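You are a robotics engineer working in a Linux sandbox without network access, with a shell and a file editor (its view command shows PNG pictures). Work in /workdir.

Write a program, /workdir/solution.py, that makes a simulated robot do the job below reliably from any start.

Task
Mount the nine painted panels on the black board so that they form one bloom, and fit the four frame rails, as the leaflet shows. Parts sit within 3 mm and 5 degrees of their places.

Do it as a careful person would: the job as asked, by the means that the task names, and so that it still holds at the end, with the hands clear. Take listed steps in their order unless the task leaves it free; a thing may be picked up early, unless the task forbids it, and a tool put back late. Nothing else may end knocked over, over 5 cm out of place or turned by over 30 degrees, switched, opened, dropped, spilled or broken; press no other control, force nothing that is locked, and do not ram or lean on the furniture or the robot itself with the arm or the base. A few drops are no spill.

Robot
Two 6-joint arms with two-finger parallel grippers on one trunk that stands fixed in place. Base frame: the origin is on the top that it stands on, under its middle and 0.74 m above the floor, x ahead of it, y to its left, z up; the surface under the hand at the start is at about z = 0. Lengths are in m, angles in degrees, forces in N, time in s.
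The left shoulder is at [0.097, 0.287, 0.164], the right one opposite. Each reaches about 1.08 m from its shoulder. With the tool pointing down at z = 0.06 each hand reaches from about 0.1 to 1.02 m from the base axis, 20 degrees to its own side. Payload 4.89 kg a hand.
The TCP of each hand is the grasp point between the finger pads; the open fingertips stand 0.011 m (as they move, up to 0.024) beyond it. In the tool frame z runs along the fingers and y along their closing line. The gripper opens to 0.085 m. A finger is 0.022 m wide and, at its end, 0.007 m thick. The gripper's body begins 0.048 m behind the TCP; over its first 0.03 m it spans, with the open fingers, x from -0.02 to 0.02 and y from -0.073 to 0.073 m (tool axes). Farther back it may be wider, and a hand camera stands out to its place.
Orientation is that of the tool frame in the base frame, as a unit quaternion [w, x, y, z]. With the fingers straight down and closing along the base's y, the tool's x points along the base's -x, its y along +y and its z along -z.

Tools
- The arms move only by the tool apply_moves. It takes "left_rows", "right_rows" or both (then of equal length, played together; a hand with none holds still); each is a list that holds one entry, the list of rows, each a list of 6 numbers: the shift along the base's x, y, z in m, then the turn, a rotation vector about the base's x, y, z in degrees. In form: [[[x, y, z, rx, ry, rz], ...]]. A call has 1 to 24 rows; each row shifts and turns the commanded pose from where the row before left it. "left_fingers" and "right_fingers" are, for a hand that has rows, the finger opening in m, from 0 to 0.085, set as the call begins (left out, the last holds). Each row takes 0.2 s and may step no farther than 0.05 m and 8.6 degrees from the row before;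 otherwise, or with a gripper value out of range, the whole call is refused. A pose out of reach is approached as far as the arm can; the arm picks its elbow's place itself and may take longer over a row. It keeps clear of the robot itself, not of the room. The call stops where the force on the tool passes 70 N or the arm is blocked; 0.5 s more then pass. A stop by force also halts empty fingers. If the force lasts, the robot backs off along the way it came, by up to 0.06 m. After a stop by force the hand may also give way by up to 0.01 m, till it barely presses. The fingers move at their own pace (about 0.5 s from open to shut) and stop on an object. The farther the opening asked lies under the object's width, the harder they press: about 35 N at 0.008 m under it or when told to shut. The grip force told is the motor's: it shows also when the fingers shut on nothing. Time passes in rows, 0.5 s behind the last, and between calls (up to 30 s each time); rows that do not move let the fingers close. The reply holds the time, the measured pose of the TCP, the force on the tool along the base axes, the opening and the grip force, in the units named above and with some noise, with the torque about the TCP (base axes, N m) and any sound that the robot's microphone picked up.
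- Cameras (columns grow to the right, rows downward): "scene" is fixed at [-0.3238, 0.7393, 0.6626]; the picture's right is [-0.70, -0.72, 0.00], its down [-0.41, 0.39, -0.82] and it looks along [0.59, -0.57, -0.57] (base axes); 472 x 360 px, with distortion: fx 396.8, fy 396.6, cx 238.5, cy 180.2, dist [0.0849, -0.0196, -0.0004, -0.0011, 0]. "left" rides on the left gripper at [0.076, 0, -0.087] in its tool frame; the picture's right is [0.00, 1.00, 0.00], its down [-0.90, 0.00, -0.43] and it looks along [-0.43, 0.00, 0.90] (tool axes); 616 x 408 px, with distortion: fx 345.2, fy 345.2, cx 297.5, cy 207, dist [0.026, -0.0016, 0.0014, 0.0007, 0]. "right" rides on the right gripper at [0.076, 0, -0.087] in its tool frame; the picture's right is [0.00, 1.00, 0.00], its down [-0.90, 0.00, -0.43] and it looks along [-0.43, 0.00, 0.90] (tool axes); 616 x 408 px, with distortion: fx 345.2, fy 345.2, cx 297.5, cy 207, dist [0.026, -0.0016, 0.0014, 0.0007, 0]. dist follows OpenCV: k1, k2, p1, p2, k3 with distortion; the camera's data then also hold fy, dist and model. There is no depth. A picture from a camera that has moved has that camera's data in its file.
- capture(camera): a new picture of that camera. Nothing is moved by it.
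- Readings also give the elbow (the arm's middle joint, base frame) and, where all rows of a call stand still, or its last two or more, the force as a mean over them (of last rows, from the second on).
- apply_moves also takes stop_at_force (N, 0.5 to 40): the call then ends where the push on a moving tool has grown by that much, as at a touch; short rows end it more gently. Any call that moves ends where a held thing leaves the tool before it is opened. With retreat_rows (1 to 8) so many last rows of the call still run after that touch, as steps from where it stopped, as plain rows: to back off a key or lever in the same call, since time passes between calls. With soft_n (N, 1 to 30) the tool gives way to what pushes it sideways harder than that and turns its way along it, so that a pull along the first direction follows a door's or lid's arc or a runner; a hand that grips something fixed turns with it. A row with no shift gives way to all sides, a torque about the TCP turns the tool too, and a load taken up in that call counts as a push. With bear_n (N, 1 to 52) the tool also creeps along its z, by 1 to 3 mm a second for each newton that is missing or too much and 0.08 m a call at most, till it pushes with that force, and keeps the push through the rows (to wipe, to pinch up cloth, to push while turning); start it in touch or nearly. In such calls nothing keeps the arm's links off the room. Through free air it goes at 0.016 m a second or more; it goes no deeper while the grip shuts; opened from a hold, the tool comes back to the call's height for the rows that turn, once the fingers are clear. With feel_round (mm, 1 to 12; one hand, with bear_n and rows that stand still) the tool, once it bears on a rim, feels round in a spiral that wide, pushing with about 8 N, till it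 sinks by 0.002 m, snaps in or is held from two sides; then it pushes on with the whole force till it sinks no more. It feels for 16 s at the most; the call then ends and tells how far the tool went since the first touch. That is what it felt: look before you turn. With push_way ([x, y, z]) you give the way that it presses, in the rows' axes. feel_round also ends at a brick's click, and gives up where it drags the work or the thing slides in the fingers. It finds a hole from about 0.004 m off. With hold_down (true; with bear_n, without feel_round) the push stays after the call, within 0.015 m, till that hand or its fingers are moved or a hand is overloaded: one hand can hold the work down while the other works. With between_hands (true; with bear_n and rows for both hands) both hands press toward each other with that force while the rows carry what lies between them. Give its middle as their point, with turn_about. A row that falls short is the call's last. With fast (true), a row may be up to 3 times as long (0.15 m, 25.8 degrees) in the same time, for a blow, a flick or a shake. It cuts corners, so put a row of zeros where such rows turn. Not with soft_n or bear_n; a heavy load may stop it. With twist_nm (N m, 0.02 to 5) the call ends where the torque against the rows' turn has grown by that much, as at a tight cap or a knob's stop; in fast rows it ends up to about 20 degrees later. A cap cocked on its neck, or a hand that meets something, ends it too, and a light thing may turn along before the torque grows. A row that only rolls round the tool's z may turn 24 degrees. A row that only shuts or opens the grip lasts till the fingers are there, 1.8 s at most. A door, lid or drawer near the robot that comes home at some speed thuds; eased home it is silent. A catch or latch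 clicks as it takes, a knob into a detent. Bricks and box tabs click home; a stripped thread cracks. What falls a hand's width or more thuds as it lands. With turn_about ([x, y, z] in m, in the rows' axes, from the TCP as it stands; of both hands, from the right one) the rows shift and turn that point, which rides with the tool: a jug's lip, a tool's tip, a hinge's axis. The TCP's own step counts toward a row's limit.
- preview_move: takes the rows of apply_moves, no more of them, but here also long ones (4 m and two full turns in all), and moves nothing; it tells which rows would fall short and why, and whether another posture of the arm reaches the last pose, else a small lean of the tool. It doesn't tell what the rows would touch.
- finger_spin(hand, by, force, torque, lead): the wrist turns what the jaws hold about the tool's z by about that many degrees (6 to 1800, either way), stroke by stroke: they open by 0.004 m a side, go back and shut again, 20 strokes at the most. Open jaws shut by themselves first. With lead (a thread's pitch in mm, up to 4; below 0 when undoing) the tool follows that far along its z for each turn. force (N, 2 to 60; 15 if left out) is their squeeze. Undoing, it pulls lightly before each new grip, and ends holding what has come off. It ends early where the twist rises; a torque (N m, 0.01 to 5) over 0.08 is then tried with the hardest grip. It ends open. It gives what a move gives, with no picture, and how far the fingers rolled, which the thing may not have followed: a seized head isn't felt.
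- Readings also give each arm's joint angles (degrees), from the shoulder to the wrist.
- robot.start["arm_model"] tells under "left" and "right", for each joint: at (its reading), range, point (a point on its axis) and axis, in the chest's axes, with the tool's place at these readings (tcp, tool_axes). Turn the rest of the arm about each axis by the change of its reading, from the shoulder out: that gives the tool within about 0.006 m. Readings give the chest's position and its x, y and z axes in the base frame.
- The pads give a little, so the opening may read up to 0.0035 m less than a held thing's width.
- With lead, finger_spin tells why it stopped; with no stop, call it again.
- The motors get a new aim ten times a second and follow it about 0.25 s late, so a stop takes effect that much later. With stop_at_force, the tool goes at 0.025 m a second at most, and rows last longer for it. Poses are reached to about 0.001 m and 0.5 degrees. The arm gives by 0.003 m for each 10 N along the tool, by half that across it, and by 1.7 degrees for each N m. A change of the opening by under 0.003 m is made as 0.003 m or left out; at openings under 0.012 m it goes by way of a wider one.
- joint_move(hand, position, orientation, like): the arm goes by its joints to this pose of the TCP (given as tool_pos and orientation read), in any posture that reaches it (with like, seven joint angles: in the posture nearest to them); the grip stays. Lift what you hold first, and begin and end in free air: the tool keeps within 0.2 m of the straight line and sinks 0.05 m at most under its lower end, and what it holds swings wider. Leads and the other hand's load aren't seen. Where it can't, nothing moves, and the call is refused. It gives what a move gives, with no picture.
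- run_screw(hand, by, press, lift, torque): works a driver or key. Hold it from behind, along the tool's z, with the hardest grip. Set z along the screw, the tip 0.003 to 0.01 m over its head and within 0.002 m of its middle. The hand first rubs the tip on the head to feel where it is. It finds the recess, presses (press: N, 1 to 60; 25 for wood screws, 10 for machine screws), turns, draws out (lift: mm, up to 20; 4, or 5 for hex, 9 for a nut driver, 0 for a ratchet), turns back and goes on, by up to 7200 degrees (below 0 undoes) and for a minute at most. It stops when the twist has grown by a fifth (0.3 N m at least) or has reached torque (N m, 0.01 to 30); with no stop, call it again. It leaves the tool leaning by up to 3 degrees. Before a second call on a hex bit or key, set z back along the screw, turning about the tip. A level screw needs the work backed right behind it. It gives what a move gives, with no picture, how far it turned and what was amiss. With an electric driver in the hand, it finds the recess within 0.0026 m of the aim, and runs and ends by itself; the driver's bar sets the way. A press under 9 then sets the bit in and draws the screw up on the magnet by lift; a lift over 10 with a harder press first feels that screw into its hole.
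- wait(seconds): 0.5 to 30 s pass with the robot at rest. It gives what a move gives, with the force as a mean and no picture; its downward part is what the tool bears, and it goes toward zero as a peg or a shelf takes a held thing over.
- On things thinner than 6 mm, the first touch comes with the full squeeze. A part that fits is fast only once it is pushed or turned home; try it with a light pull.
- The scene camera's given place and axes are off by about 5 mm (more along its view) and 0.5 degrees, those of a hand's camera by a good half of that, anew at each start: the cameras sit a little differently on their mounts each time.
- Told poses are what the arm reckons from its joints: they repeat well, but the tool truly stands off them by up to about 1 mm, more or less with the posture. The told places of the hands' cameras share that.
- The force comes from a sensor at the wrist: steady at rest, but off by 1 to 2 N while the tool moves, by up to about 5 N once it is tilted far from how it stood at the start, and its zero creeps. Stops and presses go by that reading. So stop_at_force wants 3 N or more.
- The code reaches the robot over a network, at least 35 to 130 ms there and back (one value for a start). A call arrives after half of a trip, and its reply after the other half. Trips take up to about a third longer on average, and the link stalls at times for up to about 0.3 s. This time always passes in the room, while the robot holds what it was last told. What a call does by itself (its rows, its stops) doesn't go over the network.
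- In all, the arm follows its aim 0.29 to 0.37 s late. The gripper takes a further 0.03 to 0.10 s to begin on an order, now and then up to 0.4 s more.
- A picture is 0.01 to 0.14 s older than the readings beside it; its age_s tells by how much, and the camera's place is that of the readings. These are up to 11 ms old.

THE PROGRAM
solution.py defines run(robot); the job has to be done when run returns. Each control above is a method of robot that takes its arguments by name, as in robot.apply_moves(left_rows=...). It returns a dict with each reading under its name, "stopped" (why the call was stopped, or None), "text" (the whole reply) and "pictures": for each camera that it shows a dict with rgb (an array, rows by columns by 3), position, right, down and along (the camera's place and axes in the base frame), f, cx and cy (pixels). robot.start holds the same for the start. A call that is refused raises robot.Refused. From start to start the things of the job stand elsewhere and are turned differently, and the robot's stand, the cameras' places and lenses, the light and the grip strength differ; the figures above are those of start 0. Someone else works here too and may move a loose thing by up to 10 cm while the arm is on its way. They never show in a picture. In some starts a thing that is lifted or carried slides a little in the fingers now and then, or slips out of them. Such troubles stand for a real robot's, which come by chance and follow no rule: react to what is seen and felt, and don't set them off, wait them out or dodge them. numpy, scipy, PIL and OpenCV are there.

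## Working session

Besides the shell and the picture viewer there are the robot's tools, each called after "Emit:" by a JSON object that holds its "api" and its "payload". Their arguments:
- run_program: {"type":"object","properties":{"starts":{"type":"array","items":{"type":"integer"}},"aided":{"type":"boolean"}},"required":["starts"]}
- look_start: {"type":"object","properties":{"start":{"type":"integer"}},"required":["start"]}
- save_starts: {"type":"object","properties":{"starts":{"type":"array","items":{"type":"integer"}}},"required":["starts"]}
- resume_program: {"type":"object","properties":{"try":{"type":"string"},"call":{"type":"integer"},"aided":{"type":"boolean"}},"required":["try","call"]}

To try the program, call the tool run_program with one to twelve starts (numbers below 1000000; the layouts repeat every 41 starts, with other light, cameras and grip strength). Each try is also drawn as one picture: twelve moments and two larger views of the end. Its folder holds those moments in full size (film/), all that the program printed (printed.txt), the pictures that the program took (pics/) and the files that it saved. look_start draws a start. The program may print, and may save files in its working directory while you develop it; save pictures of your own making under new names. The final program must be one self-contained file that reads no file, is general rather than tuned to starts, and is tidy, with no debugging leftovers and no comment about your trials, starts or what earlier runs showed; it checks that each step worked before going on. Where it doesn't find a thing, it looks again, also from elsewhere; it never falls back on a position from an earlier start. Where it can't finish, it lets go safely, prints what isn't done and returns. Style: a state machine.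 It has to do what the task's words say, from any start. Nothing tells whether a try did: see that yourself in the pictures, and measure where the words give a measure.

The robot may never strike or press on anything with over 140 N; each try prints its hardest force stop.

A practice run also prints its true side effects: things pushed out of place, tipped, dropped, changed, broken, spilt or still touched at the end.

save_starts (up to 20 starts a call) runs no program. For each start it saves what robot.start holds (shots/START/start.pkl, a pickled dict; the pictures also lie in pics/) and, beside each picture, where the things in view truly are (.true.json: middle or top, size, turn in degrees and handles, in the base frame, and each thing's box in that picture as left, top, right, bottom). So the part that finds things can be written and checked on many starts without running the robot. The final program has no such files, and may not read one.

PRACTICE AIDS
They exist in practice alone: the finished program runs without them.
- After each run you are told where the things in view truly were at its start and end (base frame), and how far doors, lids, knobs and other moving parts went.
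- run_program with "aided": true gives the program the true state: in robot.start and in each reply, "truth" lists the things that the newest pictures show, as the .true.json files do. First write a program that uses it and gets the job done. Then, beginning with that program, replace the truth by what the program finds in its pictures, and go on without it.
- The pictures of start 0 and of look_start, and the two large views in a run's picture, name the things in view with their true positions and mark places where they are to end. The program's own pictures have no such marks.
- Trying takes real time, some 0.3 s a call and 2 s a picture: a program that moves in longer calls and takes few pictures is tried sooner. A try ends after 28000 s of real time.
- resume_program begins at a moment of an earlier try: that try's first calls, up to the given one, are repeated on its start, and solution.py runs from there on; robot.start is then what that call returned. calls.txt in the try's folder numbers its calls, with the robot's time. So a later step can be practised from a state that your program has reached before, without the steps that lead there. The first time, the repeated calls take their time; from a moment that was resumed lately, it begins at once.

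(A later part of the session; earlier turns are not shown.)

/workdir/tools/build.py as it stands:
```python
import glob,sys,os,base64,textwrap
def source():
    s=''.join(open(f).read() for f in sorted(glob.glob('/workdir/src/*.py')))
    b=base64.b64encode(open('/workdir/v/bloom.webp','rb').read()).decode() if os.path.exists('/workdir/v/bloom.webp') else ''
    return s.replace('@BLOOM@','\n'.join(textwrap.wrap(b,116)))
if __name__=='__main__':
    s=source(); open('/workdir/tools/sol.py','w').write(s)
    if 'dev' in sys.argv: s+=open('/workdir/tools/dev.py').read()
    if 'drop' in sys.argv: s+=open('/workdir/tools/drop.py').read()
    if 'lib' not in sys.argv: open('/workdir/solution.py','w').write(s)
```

```bash
cd /workdir && cat src/h_job.py
```

```text
# ---------------------------------------------------------------- the state machine

SQUEEZE = 0.011                         # the fingers are told to shut this far under a part's width
TRIES_PER_SEAT, MISSES_PER_GRASP, PRESSES_PER_TRY, MOST_SETBACKS = 12, 3, 2, 40
SEATED_BESIDE, SEATED_ABOVE = 0.0025, 0.0022


def seat_error(model, frame, seat_frames):
    """How far a part's corners are, at the most, beside and above those of its seat."""
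    corners = grid(*np.c_[-model.half, model.half])
    errors = [apply(frame, corners) - apply(seat_frame, corners) for seat_frame in seat_frames]
    error = min(errors, key=lambda error: norm(error).max())
    return norm(error[:, :2]).max(), error[:, 2].max()


class Job:
    """Each state is a method that does one step, checks it, and returns the next state."""

    def __init__(self, robot):
        arms = [Arm(name, robot.start) for name in ("left", "right")]
        self.robot = robot
        self.scene = Scene(arms)
        self.hands = Hands(robot, arms, self.scene)
        self.planner = Planner(self.hands, self.scene)
        self.seat = self.part = self.transfer = None
        self.first_grip = self.grip = None      # the held part's pose in the tool frame: as taken, and now
        self.aim = None                         # the tool pose that has the held part at its goal
        self.watcher = None                     # the arm that stands over the seat, if any
        self.surveyed = False
        self.checked = []                       # the seats seen filled since a part was last touched
        self.misses = self.presses = self.setbacks = 0

    def run(self):
        state = self.rise
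        while state is not None:
            try:
                state = state()
            except (Setback, self.robot.Refused) as trouble:
                print(f"{state.__name__}: {trouble}")
                self.setbacks += 1
                given_up = state == self.finish or self.setbacks > MOST_SETBACKS + 3
                state = None if given_up else self.let_go if state in (self.lift, self.recover) else self.recover
        undone = [seat.name for seat in self.scene.seats if seat.part is None]
        print("Not done: " + ", ".join(undone) if undone else "All panels and rails are seated.")

    # Finding things

    def rise(self):
        for arm in self.hands.arms:
            self.hands.move_straight(arm, at_height(arm.pose, max(arm.pose[2, 3], TALLEST + 0.05)), MAX_OPENING)
        return self.find_board

    def find_board(self):
        """Looks along the table for the board, and for the leaflet that stands behind it."""
        scene = self.scene
        for y in (0.2, -0.05, 0.45, 0.7, -0.3) * 2:
            if scene.board_score < BEYOND_DOUBT:
                self.observe(np.array([0.3, y, 0]), 0.45)
            if FOUND < scene.board_score < BEYOND_DOUBT:
                self.observe(scene.board.frame[:3, 3], 0.4)
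        if scene.board.missing:
            print("The board is nowhere to be seen.")
            return self.finish
        for side in (0, 0.12, -0.12) * 4:
            if scene.leaflet.missing:
                self.observe(scene.board.frame[:3, 3] + [0.18, side, 0], 0.47)
        if scene.leaflet.missing:
            print("The leaflet is nowhere to be seen, so the hands can't come down safely.")
            return self.finish
        return self.calibrate

    def calibrate(self):
        for arm in self.hands.arms[::-1]:
            if arm.board is None and self.setbacks < 4:
                for view in self.hands.calibrate(arm):
                    self.scene.observe(view)
        return self.survey

    def survey(self):
        """Looks past the rails for the clock face, and round the board till all parts are found."""
        middle, self.surveyed = self.scene.board.frame[:3, 3], True
        for aside in (-0.37, -0.44, -0.37, -0.44):
            if self.scene.clock.missing:
                self.observe(middle + (0, aside, 0), 0.36)
        for offset in ((0, -0.3), (0, 0.3), (-0.2, 0.12), (0.17, 0.28), (-0.17, 0.38), (-0.16, -0.2), (0.13, -0.25)):
            if (offset[1] > 0) in [part.model.patterned for part in self.scene.loose() if part.missing]:
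                self.observe(middle + (*offset, 0), 0.36)
        return self.choose

    def observe(self, target, distance):
        view = self.hands.look_at(target, distance)
        if view is not None:
            self.scene.observe(view)

    def seek(self):
        """Looks for a missing part: round where it was, then all round the board."""
        part, middle = self.part, self.scene.board.frame[:3, 3]
        places = middle + grid((0, -0.19, 0.17), (-0.38, -0.24, -0.08, 0.08, 0.26, 0.42), (0,))
        if part.frame is None:
            places = places[np.argsort(places[:, 1] * (-1 if part.model.patterned else 1), kind="stable")]
        else:
            last = part.frame[:3, 3] * [1, 1, 0]
            places = np.vstack([last, last, last + circle(0.08, 0, 4), places[np.argsort(norm(places - last))]])
        for place in places:
            self.observe(place, 0.25 + part.model.half[0])
            if not part.missing:
                return self.choose
        self.seat.tries += 3
        part.tumbled = True
        raise Setback(f"{part.model.name} is nowhere to be seen")

    # Taking a part

    def seat_frames(self, seat):
        return [self.scene.board.frame @ place for place in seat.places]

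    def choose(self):
        """Takes the next empty seat in the leaflet's order, and a part for it; one that has tumbled goes first."""
        empty = [seat for seat in self.scene.seats if seat.part is None]
        if not empty:
            return self.inspect
        pairs = [(seat, part) for seat in empty for part in self.scene.loose() if part.model.kind is seat.model]
        unseen = [(seat, part) for seat, part in pairs if part.frame is None and seat.tries == 0]
        due = [(seat, part) for seat, part in pairs if seat.step == empty[0].step and seat.tries < TRIES_PER_SEAT]
        if not due or self.setbacks > MOST_SETBACKS:
            return self.finish

        def urgency(pair):
            seat, part = pair
            distance = 9 if part.frame is None else norm(part.frame[:3, 3] - self.seat_frames(seat)[0][:3, 3])
            return seat.tries // 3, not part.tumbled, seat.rank, distance

        self.seat, self.part = unseen[0] if unseen else min(due, key=urgency)   # what is unseen may lie in the way
        is_on_seat = self.presses < PRESSES_PER_TRY and self.part.frame is not None and not self.part.model.is_tipped
        is_on_seat = is_on_seat and seat_error(self.part.model, self.part.frame, self.seat_frames(self.seat))[0] < 0.004
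        if self.part.missing and not is_on_seat:
            return self.seek
        self.seat.tries += 1
        return self.verify if is_on_seat else self.plan

    def plan(self):
        self.transfer = self.planner.plan(self.part, self.seat)
        return self.slide if self.transfer is None else self.approach

    def slide(self):
        """As a last resort, the shut fingertips draw a part that can't be taken, or a neighbour, into the open."""
        hands = self.hands
        for part in [self.part] + self.planner.in_the_way(self.part, self.seat) if self.seat.tries > 3 else ():
            choice = None if is_raised(part.model, part.frame) else self.planner.slide_for(part)
            if choice is not None:
                arm, (start, end) = choice
                hands.travel(arm, shifted(start, 0.05 * UP), 0.0)
                part.missing = part.tumbled = True
                if hands.feel_towards(arm, shifted(start, -0.004 * UP), 4):
                    hands.play(arm, rows_along(start, line(start, end, 0.004)), bear_n=10)
                    part.frame = end @ inverse(start) @ part.frame
                hands.move_straight(arm, shifted(arm.pose, HOVER * UP))
                self.observe(part.frame[:3, 3], 0.25 + part.model.half[0])
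                return self.choose
        self.part.missing = True
        self.seat.tries += 2
        raise Setback(f"no way to take {self.part.model.name} to its seat")

    def approach(self):
        """Brings the hand over the part and looks whether it is still there."""
        hands, transfer = self.hands, self.transfer
        arm, part, opening = transfer.arm, transfer.part, transfer.pick.opening
        if arm.board is not None:
            self.scene.set_board(arm.board)
        planned, model = part.frame, part.model
        tools, hovers = self.planner.stops(transfer)
        hands.make_way(arm, hovers, opening)
        start, legs = arm.pose, []
        for tool, hover in zip(tools, hovers):
            legs += hands.route(arm, start, hover, hands.other(arm).pose, opening) or [hover[None]]
            if not hands.in_reach(arm, legs + [tool[None]]):
                self.planner.refused.append((arm, tool))
                return self.plan
            start = hover
        hands.travel(arm, hovers[0], opening)
        view = hands.look(arm)
        self.scene.observe(view)
        if not part.missing:
            self.scene.confirm(view, part)
        if part.missing or part.model is not model:
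            return self.choose
        shift, turn = gap_between(planned, part.frame)
        pick = self.planner.pick(arm, part, transfer.grasp)
        if shift > 0.02 or turn > 12 or pick is None or pick.cost > transfer.pick.cost + 6:
            return self.choose
        transfer.pick = pick
        return self.grasp

    def grasp(self):
        hands, transfer = self.hands, self.transfer
        arm, part = transfer.arm, transfer.part
        tool = part.frame @ transfer.grasp.tool
        above, near = shifted(tool, 0.045 * way_back(tool)), shifted(tool, 0.026 * way_back(tool))
        hands.follow(arm, [line(arm.pose, above), line(above, near)], transfer.pick.opening)
        if hands.feel_towards(arm, tool, 7, 0.006):
            raise Setback(f"the fingers met something on the way down to {part.model.name}")
        hands.set_fingers(arm, transfer.grasp.width - SQUEEZE)
        if not transfer.is_held():
            raise Setback(f"the fingers did not close on {part.model.name}")
        self.scene.held, self.misses, self.presses, self.checked, hands.viewed = part, 0, 0, [], []
        self.first_grip = self.grip = inverse(arm.pose) @ part.frame
        return self.lift

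    def check_hold(self):
        if not self.transfer.is_held():
            raise Setback(f"{self.transfer.part.model.name} has left the fingers")

    def load(self):
        return apply(self.grip, self.transfer.part.model.edge_points)

    def raised(self, tool):
        """The tool pose straight above this one at which the held part is carried; a long one may droop."""
        height = CLOCK_HEIGHTS[1] + 0.008 + 0.17 * self.transfer.part.model.half[0]
        return shifted(tool, (height - apply(tool, self.load())[:, 2].min()) * UP)

    def lift(self):
        arm, way_out = self.transfer.arm, self.transfer.pick.way_out
        if norm(way_out) > 0:
            self.hands.move_straight(arm, shifted(arm.pose, 0.0025 * UP))
            if self.hands.feel_towards(arm, shifted(arm.pose, way_out), 8):
                raise Setback("the part met something on its way out")
        self.hands.move_straight(arm, self.raised(arm.pose))
        self.check_hold()
        return self.carry

    # Setting it in

    def goal_frame(self):
        transfer = self.transfer
        return transfer.goal if transfer.seat is None else self.scene.board.frame @ transfer.goal

    def held_grasp(self):
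        return Grasp(inverse(self.grip), self.transfer.grasp.width, 0)

    def carry(self):
        self.aim = self.goal_frame() @ inverse(self.grip)
        is_passed = self.transfer.then is not None
        self.hands.travel(self.transfer.arm, self.aim if is_passed else self.raised(self.aim), load=self.load())
        self.check_hold()
        return self.hand_over if is_passed else self.insert if self.transfer.part.model.is_tipped else self.align

    def hand_over(self):
        """The other hand takes the rail from the side, and the first lets go and withdraws."""
        hands, giver, then = self.hands, self.transfer.arm, self.transfer.then
        frame, opening = giver.pose @ self.grip, then.grasp.width + 0.026
        tool = frame @ then.grasp.tool
        before = shifted(tool, HANDOVER_HOVER * way_back(tool))
        if not hands.go(then.arm, before, opening):
            raise Setback(f"no clear way for the {then.arm.name} arm")
        if not hands.feel_towards(then.arm, tool, 7, 0.006):
            hands.set_fingers(then.arm, then.grasp.width - SQUEEZE)
        if not then.is_held():
            hands.set_fingers(then.arm, opening)
            hands.move_straight(then.arm, before)
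            hands.park(then.arm)
            raise Setback(f"the other hand did not get hold of {then.part.model.name}")
        hands.set_fingers(giver, self.transfer.grasp.width + 0.02)
        self.transfer, self.grip = then, inverse(then.arm.pose) @ frame
        hands.move_straight(giver, shifted(giver.pose, HOVER * way_back(giver.pose)))
        hands.park(giver)
        return self.carry

    def measure_grip(self):
        """Looks where the part now sits in the fingers, and returns the picture."""
        part = self.transfer.part
        view = self.hands.look(self.transfer.arm)
        self.check_hold()
        grip, score = find_in_hand(view, part.model, self.first_grip, self.grip)
        if score < IN_HAND:
            raise Setback(f"what the hand holds doesn't look like {part.model.name}")
        self.grip, part.frame = grip, view.tool @ grip
        return view

    def align(self):
        """Measures the part in the hand, and the board, and brings the part just over its goal."""
        hands, transfer = self.hands, self.transfer
        arm, seat, before = transfer.arm, transfer.seat, self.grip
        view = self.measure_grip()
        slide, swing = gap_between(before, self.grip)
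        has_moved = slide > 0.004 or swing > 5
        if seat is not None:
            self.scene.place_board(view)
        release = self.planner.release_at(arm, transfer.part, self.held_grasp(), self.goal_frame())
        self.aim = self.goal_frame() @ inverse(self.grip)
        if has_moved:
            self.misses += 1
            hands.move_straight(arm, self.raised(arm.pose))
        if seat is not None and seat.step == LONG_RAILS:
            self.aim = shifted(self.aim, rotate(self.scene.board.frame, 0.0005 * seat.outward))
        if np.isinf(self.planner.strain(arm, self.aim[None])[0]) and gap_between(self.first_grip, self.grip)[1] > 2:
            raise Setback(f"{transfer.part.model.name} has swung too far in the fingers")
        hands.move_straight(arm, self.raised(self.aim))
        if has_moved and self.misses <= MISSES_PER_GRASP:
            return self.align
        transfer.release = EARLY_RELEASES[-1] if release is None else release
        hands.move_straight(arm, shifted(self.aim, (0.015 if transfer.part.model.patterned else 0.027) * UP))
        return self.insert

    def insert(self):
        """Lowers the part by feel. A rail that catches with one end swings in the fingers, and twists the hand."""
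        arm, release = self.transfer.arm, self.transfer.release
        torque = arm.torque
        self.hands.feel_towards(arm, shifted(self.aim, (release or -0.0015) * UP), 10, 0.003)
        self.check_hold()
        if self.transfer.seat is None:
            return self.release
        is_twisted = norm(arm.torque - torque) > 0.11 and not self.transfer.part.model.patterned
        return self.work_in if self.stands_high() or is_twisted else self.check_entry

    def stands_high(self):
        return self.transfer.arm.pose[2, 3] - self.aim[2, 3] > self.transfer.release + 0.002

    def work_in(self):
        """Feels round with a part that has caught. The ends of a rail may go in one after the other."""
        arm = self.transfer.arm
        for count in range(3):
            if count > 0:
                self.hands.play(arm, rows_along(arm.pose, line(arm.pose, at_height(self.aim, arm.pose[2, 3]))))
            self.hands.feel_round(arm)
            self.check_hold()
            if not self.stands_high() and (count > 0 or self.transfer.part.model.patterned):
                break
        return self.check_entry

    def check_entry(self):
        """Looks whether the part is far enough in to be let go."""
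        arm, part, seat = self.transfer.arm, self.transfer.part, self.transfer.seat
        self.measure_grip()
        beside, above = seat_error(part.model, part.frame, [self.goal_frame()])
        if beside < 0.004 and above < seat.entry - 0.0018:
            return self.release
        self.misses += 1
        if self.misses > MISSES_PER_GRASP:
            self.scene.doubt_rails()
            raise Setback(f"{part.model.name} won't go in")
        self.hands.move_straight(arm, self.raised(arm.pose))
        return self.align

    def release(self):
        """Lets the part go; a short rail is first pushed outward against its pins, to leave the long ones room."""
        hands, transfer = self.hands, self.transfer
        arm, part = transfer.arm, transfer.part
        if transfer.seat is not None and transfer.seat.step == SHORT_RAILS:
            push = rotate(self.scene.board.frame, 0.002 * transfer.seat.outward)
            hands.play(arm, rows_along(arm.pose, shifted(arm.pose, push)[None]))
        hands.set_fingers(arm, transfer.grasp.width + 2 * RELEASE_PLAY + 0.0005)
        part.tumbled, part.detail = part.model.is_tipped or transfer.seat is not None, 0
        part.model, part.frame = level_guise(part.model, self.goal_frame())
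        part.evidence, self.scene.held = {part.model: 0}, None
        hands.move_straight(arm, shifted(arm.pose, 0.03 * UP))
        hands.move_straight(arm, shifted(arm.pose, (HOVER - 0.03) * UP), MAX_OPENING)
        if transfer.seat is None:
            return self.choose
        self.watcher = arm if part.model.patterned else None
        return self.verify

    def sits(self, view, part, seat):
        """Whether the picture shows the part in its seat. If it shows it elsewhere, that is noted."""
        if view.arm.board is not None:
            self.scene.place_board(view)
        frames = self.seat_frames(seat)
        nearest = min(frames, key=lambda frame: gap_between(frame, part.frame)[1])
        frame, score = self.scene.fit_in_seat(view, part, nearest)
        beside, above = seat_error(part.model, frame, frames)
        if score > FOUND:
            part.note(frame, view)
        return score > STILL_THERE and beside < SEATED_BESIDE and above < SEATED_ABOVE

    def verify(self):
        """Looks whether the part sits in its seat, and again from elsewhere if it seems not to."""
        part, seat = self.part, self.seat
        frame, part.missing = self.seat_frames(seat)[0], True
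        lengthwise = None if part.model.patterned else frame[:3, 0]
        for count in range(3):
            if self.watcher is None:
                view = self.hands.look_at(frame[:3, 3], 0.18 + part.model.half[0] / 2, lengthwise)
            else:
                view, self.watcher = self.hands.look(self.watcher), None
            if view is None:
                break
            if self.sits(view, part, seat):
                seat.part, part.tumbled, part.missing, self.presses = part, False, False, 0
                self.checked.append(seat)
                self.scene.observe(view)
                return self.choose
            if not part.missing and count > 0:
                break
        print(f"{part.model.name} doesn't sit in its seat")
        part.tumbled = True
        self.presses += 1
        beside, above = seat_error(part.model, part.frame, self.seat_frames(seat))
        on_seat = not part.missing and beside < 0.004 and above < seat.entry + 0.003
        return self.press if on_seat and self.presses <= PRESSES_PER_TRY else self.choose

    def press(self):
        """Works a part that stands proud of its seat down with the shut fingertips."""
        hands, seat_frame = self.hands, self.seat_frames(self.seat)[0]
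        choice = self.planner.press_for(self.part.model, seat_frame)
        if choice is None:
            return self.choose
        arm, tool = choice
        hands.travel(arm, shifted(tool, 0.05 * UP), 0.0)
        hands.move_straight(arm, shifted(tool, (self.seat.entry + 0.005) * UP))
        hands.feel_towards(arm, shifted(tool, -0.003 * UP), 5, 0.003)
        hands.feel_round(arm)
        hands.move_straight(arm, shifted(tool, HOVER * UP))
        self.checked = []
        return self.verify

    def inspect(self):
        """Looks over the finished work, and closer at what seems amiss. The short rails sit if the long ones do."""
        doubtful = [seat for seat in self.scene.seats if seat not in self.checked and seat.step != SHORT_RAILS]
        for _ in range(2):
            places = [self.seat_frames(seat)[0][:3, 3] for seat in doubtful]
            view = self.hands.look_at(np.mean(places, 0), 0.3) if places else None
            if view is None:
                return self.finish
            self.checked += [seat for seat in doubtful if self.sits(view, seat.part, seat)]
            doubtful = [seat for seat in doubtful if seat not in self.checked]
        if not doubtful:
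            return self.finish
        self.seat = doubtful[0]
        self.part, self.seat.part = self.seat.part, None
        return self.verify

    # After a setback

    def recover(self):
        """Takes a part that is still held to a free spot on the table."""
        transfer = self.transfer
        if self.scene.held is None or transfer.seat is None or not transfer.is_held():
            return self.let_go
        self.hands.move_straight(transfer.arm, self.raised(transfer.arm.pose))
        spot = self.planner.spot_for(transfer.arm, transfer.part, self.held_grasp())
        if spot is not None:
            transfer.goal, transfer.seat = spot, None
            return self.carry
        spot = self.planner.spot_for(transfer.arm, transfer.part, transfer.grasp)
        if spot is not None:
            self.hands.travel(transfer.arm, self.raised(spot @ transfer.grasp.tool), load=self.load())
        return self.let_go

    def let_go(self):
        """Lowers what is held till it rests, opens the fingers, and gets the hands clear."""
        hands, part = self.hands, self.scene.held
        if part is not None:
            arm = self.transfer.arm
            if self.transfer.is_held():
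                fingertips = apply(arm.pose, hand_balls(arm.opening)[0])[:, 2].min()
                hands.feel_towards(arm, shifted(arm.pose, (0.006 - fingertips) * UP), 12, 0.003)
            part.frame, part.tumbled, self.scene.held = arm.pose @ self.grip, True, None
        if self.transfer is not None:
            arm = self.transfer.arm
            self.transfer.part.missing = self.transfer.part in self.scene.loose()
            if arm.opening < self.transfer.grasp.width + 2 * RELEASE_PLAY:
                hands.set_fingers(arm, self.transfer.grasp.width + 2 * RELEASE_PLAY + 0.0005)
        for arm in hands.arms:
            if arm.pose[2, 3] < HOVER + 0.02:
                hands.move_straight(arm, at_height(arm.pose, HOVER + 0.03))
        self.transfer = self.watcher = None
        return self.choose if self.surveyed else self.find_board

    def finish(self):
        for arm in self.hands.arms:
            if arm.pose[2, 3] < 0.2:
                self.hands.park(arm)
        return None


def run(robot):
    Job(robot).run()
```

```bash
cd /workdir && python3 tools/build.py && cp solution.py /tmp/solution_clean2.py && rm -rf /tmp/src_clean2 && cp -r src /tmp/src_clean2 && python3 tools/build.py dev drop && wc -l solution.py && cat tools/tr.sh
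```

```text
2526 solution.py
#!/bin/bash
# compact trace: tools/tr.sh run [from] [to]
awk -v a=${2:-0} -v b=${3:-99999} '{n=$1+0; if ($0 ~ /^ *[0-9]+ +[0-9]+s/) cur=n; if (cur>=a && cur<=b) print}' runs/$1*/trace.txt | sed -e 's/  */ /g' -e 's/\[ /[/g' -e 's/ \]/]/g' -e 's/ cpu 0\.[0-9]//' | grep -v 'choose>plan' | cut -c1-${W:-170}
```

Emit:
{"api": "run_program", "payload": {"starts": [771,774,777,783,790,796], "aided": true}}

```text
start 771: the program ran to its end; ended at 980 s after 603 calls; force stops 0; side effects: none; picture: runs/046_start771/film.png
truly, at the start (base frame, m): painted panel middle [0.251, 0.811, 0.009], turned 127.0 degrees; painted panel middle [0.386, 0.925, 0.009], turned 100.0 degrees; painted panel middle [0.064, 0.628, 0.009], turned -178.0 degrees; painted panel middle [0.389, 0.838, 0.009], turned -99.0 degrees; painted panel middle [0.538, 0.822, 0.009], turned -180.0 degrees; painted panel middle [0.406, 0.725, 0.009], turned 83.0 degrees; painted panel middle [0.095, 0.791, 0.009], turned 116.0 degrees; painted panel middle [0.135, 0.894, 0.009], turned -71.0 degrees; painted panel middle [0.493, 0.744, 0.009], turned 110.0 degrees; short frame rail middle [0.346, 0.366, 0.011], turned -164.0 degrees; long frame rail middle [0.267, 0.294, 0.011], turned -2.0 degrees; short frame rail middle [0.318, 0.22, 0.011], turned 2.0 degrees; long frame rail middle [0.194, 0.183, 0.011], turned 0.0 degrees; poured clock face middle [0.337, 0.07, 0.034], turned -70.0 degrees; clock leaflet middle [0.646, -0.15, 0.133], turned -90.0 degrees; clock case middle [0.357, -0.15, 0.021], turned -90.0 degrees
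truly, at the end (base frame, m): painted panel middle [0.388, 0.596, 0.018], turned -90.0 degrees; painted panel middle [0.388, 0.536, 0.018], turned -90.0 degrees; painted panel middle [0.388, 0.471, 0.018], turned -90.0 degrees; painted panel middle [0.328, 0.596, 0.018], turned -90.0 degrees; painted panel middle [0.328, 0.536, 0.018], turned -90.0 degrees; painted panel middle [0.327, 0.471, 0.018], turned -90.0 degrees; painted panel middle [0.273, 0.595, 0.018], turned -91.0 degrees; painted panel middle [0.273, 0.536, 0.018], turned -90.0 degrees; painted panel middle [0.273, 0.471, 0.018], turned -90.0 degrees; short frame rail middle [0.333, 0.636, 0.02], turned 180.0 degrees; long frame rail middle [0.235, 0.531, 0.02], turned 90.0 degrees; short frame rail middle [0.333, 0.425, 0.02], turned 0.0 degrees; long frame rail middle [0.431, 0.531, 0.02], turned -90.0 degrees; back board middle [0.333, 0.531, 0.016], turned -90.0 degrees; framing leaflet middle [0.615, 0.454, 0.133], turned -96.0 degrees; peg board middle [0.283, -0.38, 0.01], turned -90.0 degrees
603 calls 979.5 s; misses 0 presses 0 | grasp: the fingers did not close on panel 2 / grasp: the fingers met something on the way down to long rail / slide: no way to take short rail to its seat / carry: dropped / carry: dropped / carry: dropped / lift: the left arm did not get through: stopped in row 5 (left hand): the held thing left  / carry: dropped / All panels and rails are seated.

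start 774: the program ran to its end; ended at 1150 s after 660 calls; force stops 0; side effects: none; picture: runs/046_start774/film.png
truly, at the start (base frame, m): painted panel middle [0.499, 0.046, 0.009], turned -95.0 degrees; painted panel middle [0.472, 0.252, 0.009], turned 34.0 degrees; painted panel middle [0.489, 0.152, 0.009], turned -140.0 degrees; painted panel middle [0.334, 0.232, 0.009], turned -174.0 degrees; painted panel middle [0.121, -0.016, 0.009], turned -164.0 degrees; painted panel middle [0.307, 0.47, 0.009], turned 28.0 degrees; painted panel middle [0.452, 0.477, 0.009], turned -173.0 degrees; painted panel middle [0.103, 0.197, 0.009], turned -16.0 degrees; painted panel middle [0.233, 0.246, 0.009], turned -41.0 degrees; short frame rail middle [0.358, -0.146, 0.011], turned 2.0 degrees; long frame rail middle [0.342, -0.2, 0.011], turned -5.0 degrees; short frame rail middle [0.336, -0.244, 0.011], turned 0.0 degrees; long frame rail middle [0.324, -0.289, 0.011], turned 2.0 degrees; framing leaflet middle [0.647, -0.032, 0.133], turned -92.0 degrees; back board middle [0.332, 0.03, 0.016], turned -90.0 degrees; poured clock face middle [0.337, -0.43, 0.034], turned -70.0 degrees
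truly, at the end (base frame, m): painted panel middle [0.388, 0.095, 0.018], turned -91.0 degrees; painted panel middle [0.388, 0.035, 0.018], turned -90.0 degrees; painted panel middle [0.387, -0.03, 0.018], turned -90.0 degrees; painted panel middle [0.327, 0.095, 0.018], turned -90.0 degrees; painted panel middle [0.328, 0.036, 0.018], turned -90.0 degrees; painted panel middle [0.327, -0.029, 0.018], turned -90.0 degrees; painted panel middle [0.272, 0.096, 0.018], turned -88.0 degrees; painted panel middle [0.272, 0.036, 0.018], turned -90.0 degrees; painted panel middle [0.272, -0.029, 0.018], turned -89.0 degrees; short frame rail middle [0.333, 0.136, 0.02], turned 0.0 degrees; long frame rail middle [0.431, 0.031, 0.02], turned 90.0 degrees; short frame rail middle [0.332, -0.075, 0.02], turned 180.0 degrees; long frame rail middle [0.234, 0.031, 0.02], turned 90.0 degrees; back board middle [0.332, 0.031, 0.016], turned -90.0 degrees; framing leaflet middle [0.647, -0.032, 0.133], turned -92.0 degrees; clock case middle [0.357, -0.65, 0.021], turned -90.0 degrees
660 calls 1149.6 s; misses 0 presses 0 | grasp: the fingers did not close on panel 7 / carry: dropped / carry: dropped / carry: dropped / carry: dropped / All panels and rails are seated.

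start 777: the program ran to its end; ended at 1032 s after 595 calls; force stops 0; side effects: none; picture: runs/046_start777/film.png
truly, at the start (base frame, m): painted panel middle [0.297, 0.178, 0.009], turned -96.0 degrees; painted panel middle [0.074, 0.288, 0.009], turned 18.0 degrees; painted panel middle [0.447, -0.004, 0.009], turned -48.0 degrees; painted panel middle [0.104, 0.124, 0.009], turned -21.0 degrees; painted panel middle [0.459, 0.221, 0.009], turned 109.0 degrees; painted panel middle [0.517, 0.337, 0.009], turned 141.0 degrees; painted panel middle [0.337, 0.243, 0.009], turned -28.0 degrees; short frame rail middle [0.262, -0.176, 0.011], turned -6.0 degrees; long frame rail middle [0.295, -0.238, 0.011], turned 1.0 degrees; short frame rail middle [0.352, -0.293, 0.011], turned 177.0 degrees; long frame rail middle [0.282, -0.352, 0.011], turned 171.0 degrees; framing leaflet middle [0.607, -0.091, 0.133], turned -86.0 degrees; clock leaflet middle [0.596, -0.7, 0.133], turned -90.0 degrees; poured clock face middle [0.287, -0.48, 0.034], turned -70.0 degrees
truly, at the end (base frame, m): painted panel middle [0.338, 0.045, 0.018], turned -90.0 degrees; painted panel middle [0.338, -0.015, 0.018], turned -90.0 degrees; painted panel middle [0.338, -0.08, 0.018], turned -90.0 degrees; painted panel middle [0.278, 0.045, 0.018], turned -90.0 degrees; painted panel middle [0.277, -0.015, 0.018], turned -90.0 degrees; painted panel middle [0.278, -0.08, 0.018], turned -90.0 degrees; painted panel middle [0.222, 0.045, 0.018], turned -89.0 degrees; painted panel middle [0.222, -0.014, 0.018], turned -90.0 degrees; painted panel middle [0.222, -0.08, 0.018], turned -89.0 degrees; short frame rail middle [0.282, -0.125, 0.02], turned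 0.0 degrees; long frame rail middle [0.381, -0.021, 0.02], turned 90.0 degrees; short frame rail middle [0.283, 0.085, 0.02], turned 180.0 degrees; long frame rail middle [0.184, -0.019, 0.02], turned -90.0 degrees; back board middle [0.282, -0.02, 0.016], turned -90.0 degrees; framing leaflet middle [0.607, -0.091, 0.133], turned -86.0 degrees; poured clock face middle [0.287, -0.48, 0.034], turned -70.0 degrees
595 calls 1031.3 s; misses 0 presses 0 | carry: dropped / carry: dropped / carry: dropped / carry: dropped / carry: the right arm did not get through: stopped in row 7 (right hand): the held thing le / hand_over: the left arm did not get through: out of reach / All panels and rails are seated.

start 783: the program ran to its end; ended at 1007 s after 592 calls; force stops 0; side effects: none; picture: runs/046_start783/film.png
truly, at the start (base frame, m): painted panel middle [0.474, 0.188, 0.009], turned -70.0 degrees; painted panel middle [0.41, 0.284, 0.009], turned -73.0 degrees; painted panel middle [0.362, 0.481, 0.009], turned 157.0 degrees; painted panel middle [0.174, 0.004, 0.009], turned 66.0 degrees; painted panel middle [0.269, 0.251, 0.009], turned -123.0 degrees; painted panel middle [0.529, 0.386, 0.009], turned 10.0 degrees; painted panel middle [0.153, 0.11, 0.009], turned -139.0 degrees; painted panel middle [0.173, 0.24, 0.009], turned 129.0 degrees; painted panel middle [0.293, 0.347, 0.009], turned -52.0 degrees; short frame rail middle [0.344, -0.146, 0.011], turned 173.0 degrees; long frame rail middle [0.382, -0.2, 0.011], turned -3.0 degrees; short frame rail middle [0.307, -0.278, 0.011], turned -2.0 degrees; long frame rail middle [0.304, -0.342, 0.011], turned -170.0 degrees; framing leaflet middle [0.617, 0.064, 0.133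], turned -90.0 degrees; poured clock face middle [0.337, -0.43, 0.034], turned -70.0 degrees; back board middle [0.332, 0.03, 0.016], turned -90.0 degrees
truly, at the end (base frame, m): painted panel middle [0.388, 0.095, 0.018], turned -90.0 degrees; painted panel middle [0.388, 0.034, 0.018], turned -90.0 degrees; painted panel middle [0.387, -0.031, 0.018], turned -90.0 degrees; painted panel middle [0.328, 0.095, 0.018], turned -90.0 degrees; painted panel middle [0.327, 0.035, 0.018], turned -90.0 degrees; painted panel middle [0.327, -0.031, 0.018], turned -90.0 degrees; painted panel middle [0.272, 0.095, 0.018], turned -88.0 degrees; painted panel middle [0.272, 0.034, 0.018], turned -90.0 degrees; painted panel middle [0.272, -0.03, 0.018], turned -89.0 degrees; short frame rail middle [0.333, 0.135, 0.02], turned 180.0 degrees; long frame rail middle [0.431, 0.029, 0.02], turned 90.0 degrees; short frame rail middle [0.332, -0.075, 0.02], turned 0.0 degrees; long frame rail middle [0.234, 0.031, 0.02], turned -90.0 degrees; back board middle [0.332, 0.03, 0.016], turned -90.0 degrees; framing leaflet middle [0.617, 0.064, 0.133], turned -90.0 degrees; clock case middle [0.357, -0.65, 0.021], turned -90.0 degrees
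592 calls 1007.0 s; misses 0 presses 0 | grasp: the fingers did not close on panel 4 / carry: dropped / carry: dropped / carry: dropped / carry: dropped / All panels and rails are seated.

start 790: the program ran to its end; ended at 1089 s after 625 calls; force stops 0; side effects: none; picture: runs/046_start790/film.png
truly, at the start (base frame, m): painted panel middle [0.165, 0.334, 0.009], turned 95.0 degrees; painted panel middle [0.208, 0.229, 0.009], turned 174.0 degrees; painted panel middle [0.43, 0.18, 0.009], turned -124.0 degrees; painted panel middle [0.329, 0.135, 0.009], turned -94.0 degrees; painted panel middle [0.247, 0.124, 0.009], turned 73.0 degrees; painted panel middle [0.491, 0.083, 0.009], turned -160.0 degrees; painted panel middle [0.502, 0.283, 0.009], turned -133.0 degrees; painted panel middle [0.366, 0.271, 0.009], turned -19.0 degrees; painted panel middle [0.119, 0.066, 0.009], turned 72.0 degrees; short frame rail middle [0.324, -0.23, 0.011], turned 5.0 degrees; long frame rail middle [0.283, -0.293, 0.011], turned 5.0 degrees; short frame rail middle [0.401, -0.353, 0.011], turned -1.0 degrees; long frame rail middle [0.332, -0.395, 0.011], turned 0.0 degrees; framing leaflet middle [0.675, -0.025, 0.133], turned -91.0 degrees; back board middle [0.332, -0.07, 0.016], turned -90.0 degrees
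truly, at the end (base frame, m): painted panel middle [0.387, -0.004, 0.018], turned -90.0 degrees; painted panel middle [0.387, -0.064, 0.018], turned -90.0 degrees; painted panel middle [0.387, -0.129, 0.018], turned -90.0 degrees; painted panel middle [0.326, -0.005, 0.018], turned -90.0 degrees; painted panel middle [0.327, -0.065, 0.018], turned -90.0 degrees; painted panel middle [0.326, -0.129, 0.018], turned -90.0 degrees; painted panel middle [0.271, -0.004, 0.018], turned -88.0 degrees; painted panel middle [0.271, -0.065, 0.018], turned -90.0 degrees; painted panel middle [0.271, -0.129, 0.018], turned -90.0 degrees; short frame rail middle [0.331, 0.036, 0.02], turned -180.0 degrees; long frame rail middle [0.233, -0.069, 0.02], turned -90.0 degrees; short frame rail middle [0.332, -0.175, 0.02], turned 0.0 degrees; long frame rail middle [0.43, -0.069, 0.02], turned 90.0 degrees; back board middle [0.331, -0.069, 0.016], turned -90.0 degrees; framing leaflet middle [0.675, -0.025, 0.133], turned -91.0 degrees
625 calls 1089.0 s; misses 0 presses 0 | carry: dropped / carry: dropped / carry: dropped / lift: the left arm did not get through: stopped in row 5 (left hand): the held thing left  / carry: dropped / All panels and rails are seated.

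start 796: the program ran to its end; ended at 1012 s after 595 calls; force stops 0; side effects: none; picture: runs/046_start796/film.png
truly, at the start (base frame, m): painted panel middle [0.5, 0.545, 0.009], turned -152.0 degrees; painted panel middle [0.44, 0.612, 0.009], turned 2.0 degrees; painted panel middle [0.276, 0.699, 0.009], turned 170.0 degrees; painted panel middle [0.183, 0.888, 0.009], turned -53.0 degrees; painted panel middle [0.169, 0.592, 0.009], turned 157.0 degrees; painted panel middle [0.431, 0.718, 0.009], turned -175.0 degrees; painted panel middle [0.178, 0.715, 0.009], turned -26.0 degrees; painted panel middle [0.493, 0.83, 0.009], turned 14.0 degrees; painted panel middle [0.359, 0.761, 0.009], turned -141.0 degrees; short frame rail middle [0.327, 0.252, 0.011], turned 7.0 degrees; long frame rail middle [0.332, 0.203, 0.011], turned 0.0 degrees; short frame rail middle [0.386, 0.154, 0.011], turned -1.0 degrees; long frame rail middle [0.423, 0.109, 0.011], turned 179.0 degrees; poured clock face middle [0.337, -0.03, 0.034], turned -70.0 degrees; back board middle [0.332, 0.43, 0.016], turned -90.0 degrees; framing leaflet middle [0.647, 0.481, 0.133], turned -89.0 degrees
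truly, at the end (base frame, m): painted panel middle [0.388, 0.494, 0.018], turned -90.0 degrees; painted panel middle [0.387, 0.435, 0.018], turned -90.0 degrees; painted panel middle [0.388, 0.37, 0.018], turned -90.0 degrees; painted panel middle [0.327, 0.495, 0.018], turned -90.0 degrees; painted panel middle [0.327, 0.435, 0.018], turned -90.0 degrees; painted panel middle [0.327, 0.37, 0.018], turned -90.0 degrees; painted panel middle [0.272, 0.495, 0.018], turned -90.0 degrees; painted panel middle [0.271, 0.435, 0.018], turned -90.0 degrees; painted panel middle [0.272, 0.37, 0.018], turned -88.0 degrees; short frame rail middle [0.333, 0.324, 0.02], turned 0.0 degrees; long frame rail middle [0.431, 0.43, 0.02], turned 90.0 degrees; short frame rail middle [0.332, 0.535, 0.02], turned -180.0 degrees; long frame rail middle [0.234, 0.43, 0.02], turned -90.0 degrees; back board middle [0.332, 0.43, 0.016], turned -90.0 degrees; framing leaflet middle [0.647, 0.481, 0.133], turned -89.0 degrees; clock movement middle [0.421, -0.414, 0.027], turned -8.0 degrees
595 calls 1012.2 s; misses 0 presses 0 | carry: the left arm did not get through: stopped in row 12 (left hand): the held thing lef / carry: dropped / carry: dropped / carry: dropped / carry: dropped / All panels and rails are seated.
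```

```bash
cd /workdir && grep -n "out of reach" runs/046_start777/trace.txt | cut -c1-220; n=$(grep -n "out of reach" runs/046_start777/trace.txt | head -1 | cut -d: -f1); sed -n "$((n-32)),$((n+30))p" runs/046_start777/trace.txt | sed -e 's/  */ /g' | cut -c1-190
```

```text
166:hand_over: the left arm did not get through: out of reach
 453 738s cpu 0.4 plan>approach right long rail at [ 0.32 -0.23 0.011] w 0.018 tilt 0 cost 1.4 open 0.040 out 0.000 rel 0.0055 SEAT
 453 741s cpu 0.9 approach>grasp err [ 0.2 -0.7 -0.3] 0.2 tilt 0.0/0
 459 748s cpu 0.0 grasp>lift w 0.0180 F [-1. 0.2 0.7]
 465 758s cpu 0.8 align>insert B [-0.8 0.9] 0.02 slid [ 1.1 0.1 -0.7] [ 0. -0.8 0.1] rel 0.0055 err [-0.2 -1.4 0.1] -0.0 tilt 0.9/0
 469 760s cpu 0.0 insert>work_in dz 13.6 calls 1 F [-1.1 0.1 1.5]
 470 774s cpu 0.0 work_in>check_entry dz -1.4 calls 3 F [-0.6 1. 0.3]
 473 775s cpu 0.5 check_entry>release slid [-1.3 0.4 -0.6] [ 0. 0.4 -0.5] rel 0.0055 | off [ 1.2 -2.8 0.1] [ 0.7 0. -0.6] max 3.8 1.6 err [ 0.7 -0.1 0.1] 0.4 tilt 0.7/0
 479 787s cpu 0.5 verify>choose far long rail err [ 0.8 -0.3 -0.7] 0.4 tilt 0.2/0 | off [ 0.6 -0.8 -0.7] [ -0.3 0.1 179.9] max 1.1 -0.5
 483 787s cpu 0.0 choose>plan near long rail try 2
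 483 787s cpu 0.4 plan>approach right long rail at [ 0.282 -0.353 0.011] w 0.018 tilt 0 cost 3.2 open 0.040 out 0.000 rel 0.0 SEAT
 483 793s cpu 0.3 approach>grasp err [0.3 0.1 0. ] 0.3 tilt 0.0/0
 489 798s cpu 0.0 grasp>lift w 0.0180 F [-0.4 -0.2 0.8]
 DROPPED long rail 
carry: dropped
 496 805s cpu 0.0 recover>let_go 
 496 806s cpu 0.0 let_go>choose 
 497 806s cpu 0.0 choose>seek near long rail try 2
 497 811s cpu 9.0 seek>choose missing | long rail TIPPED1 [ 0.311 -0.345 0.009] yaw 152 err [-0. -0.5 -0. ] -0.1 tilt 0.0/90 | l[259, 365, 568, 134]
 501 811s cpu 0.0 choose>plan near long rail try 3
 501 811s cpu 7.4 plan>approach right long rail TIPPED1 at [ 0.311 -0.345 0.009] w 0.022 tilt 10 cost 2.4 open 0.044 out 0.000 rel 0.0 RELAY [ 0.35 -0.2 0.079]
 501 832s cpu 0.4 approach>grasp err [-0.8 -0.3 -0.1] -0.2 tilt 0.0/90
 507 838s cpu 0.0 grasp>lift w 0.0219 F [-1.1 -0.5 0. ]
 STOP 513 stopped in row 7 (right hand): the held thing left the tool; the commanded pose is now the measured one
carry: the right arm did not get through: stopped in row 7 (right hand): the held thing left the tool; the commanded pose is now the measured one
 513 842s cpu 0.0 recover>let_go 
 513 844s cpu 0.0 let_go>choose 
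 514 844s cpu 0.0 choose>seek near long rail try 3
 514 848s cpu 9.6 seek>choose missing | long rail TIPPED1 [ 0.335 -0.273 0.009] yaw 175 err [-0.4 -0.6 -0. ] 0.3 tilt 0.0/90 | l[407, 568, 693, 378]
 518 848s cpu 0.0 choose>plan near long rail try 4
 518 848s cpu 7.3 plan>approach left long rail TIPPED1 at [ 0.335 -0.273 0.009] w 0.022 tilt 0 cost 1.4 open 0.044 out 0.000 rel 0.0 RELAY [0.35 0.19 0.079]
 518 884s cpu 1.1 approach>grasp err [-0.3 0.2 -0. ] 0.3 tilt 0.0/90
 529 891s cpu 0.0 grasp>lift w 0.0219 F [0.3 0.5 0.1]
hand_over: the left arm did not get through: out of reach
 545 928s cpu 0.0 recover>let_go 
 545 936s cpu 0.0 let_go>choose 
 548 936s cpu 0.0 choose>seek near long rail try 4
 548 953s cpu 3.7 seek>choose missing | long rail [0.349 0.201 0.011] yaw -180 err [-0.6 0.2 -0. ] 0.3 tilt 0.0/0 | l[829, 520, 230, 699]
 556 953s cpu 0.0 choose>plan near long rail try 5
 556 953s cpu 0.4 plan>approach left long rail at [0.349 0.201 0.011] w 0.018 tilt 0 cost 1.4 open 0.040 out 0.000 rel 0.0055 SEAT
 556 961s cpu 0.9 approach>grasp err [-0.9 0.6 -0.2] 0.3 tilt 0.0/0
 562 968s cpu 0.0 grasp>lift w 0.0180 F [-0.2 0.5 0.5]
 568 979s cpu 0.8 align>insert B [ 0.1 -0.1] -0.48 slid [0.2 0.5 1.3] [-0. 0.1 0.2] rel 0.0055 err [-0.1 0.3 -1.6] 0.2 tilt 0.2/0
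 572 981s cpu 0.0 insert>work_in dz 7.2 calls 1 F [1.9 0.9 2.3]
 573 998s cpu 0.0 work_in>check_entry dz -2.6 calls 3 F [0.2 0.3 0.1]
 576 999s cpu 0.5 check_entry>release slid [0.2 0.2 0.2] [ 0. 1.4 -0.2] rel 0.0055 | off [-0.5 0.8 -2.5] [ 1. -0.4 0.6] max 1.9 -0.5 err [ 0.3 1.5 -2.5] 0.2 tilt 1.1/0
 581 1010s cpu 0.5 verify>choose near long rail err [ 0. -0.1 -0.5] -0.1 tilt 1.8/0 | off [-0.1 0.3 -0.5] [ 0. -1.8 -0.1] max 0.7 -0.1
 585 1010s cpu 0.0 choose>inspect near long rail try 5
 585 1031s cpu 4.5 inspect>finish 
 595 1031s cpu 0.0 finish>None 
All panels and rails are seated.
```

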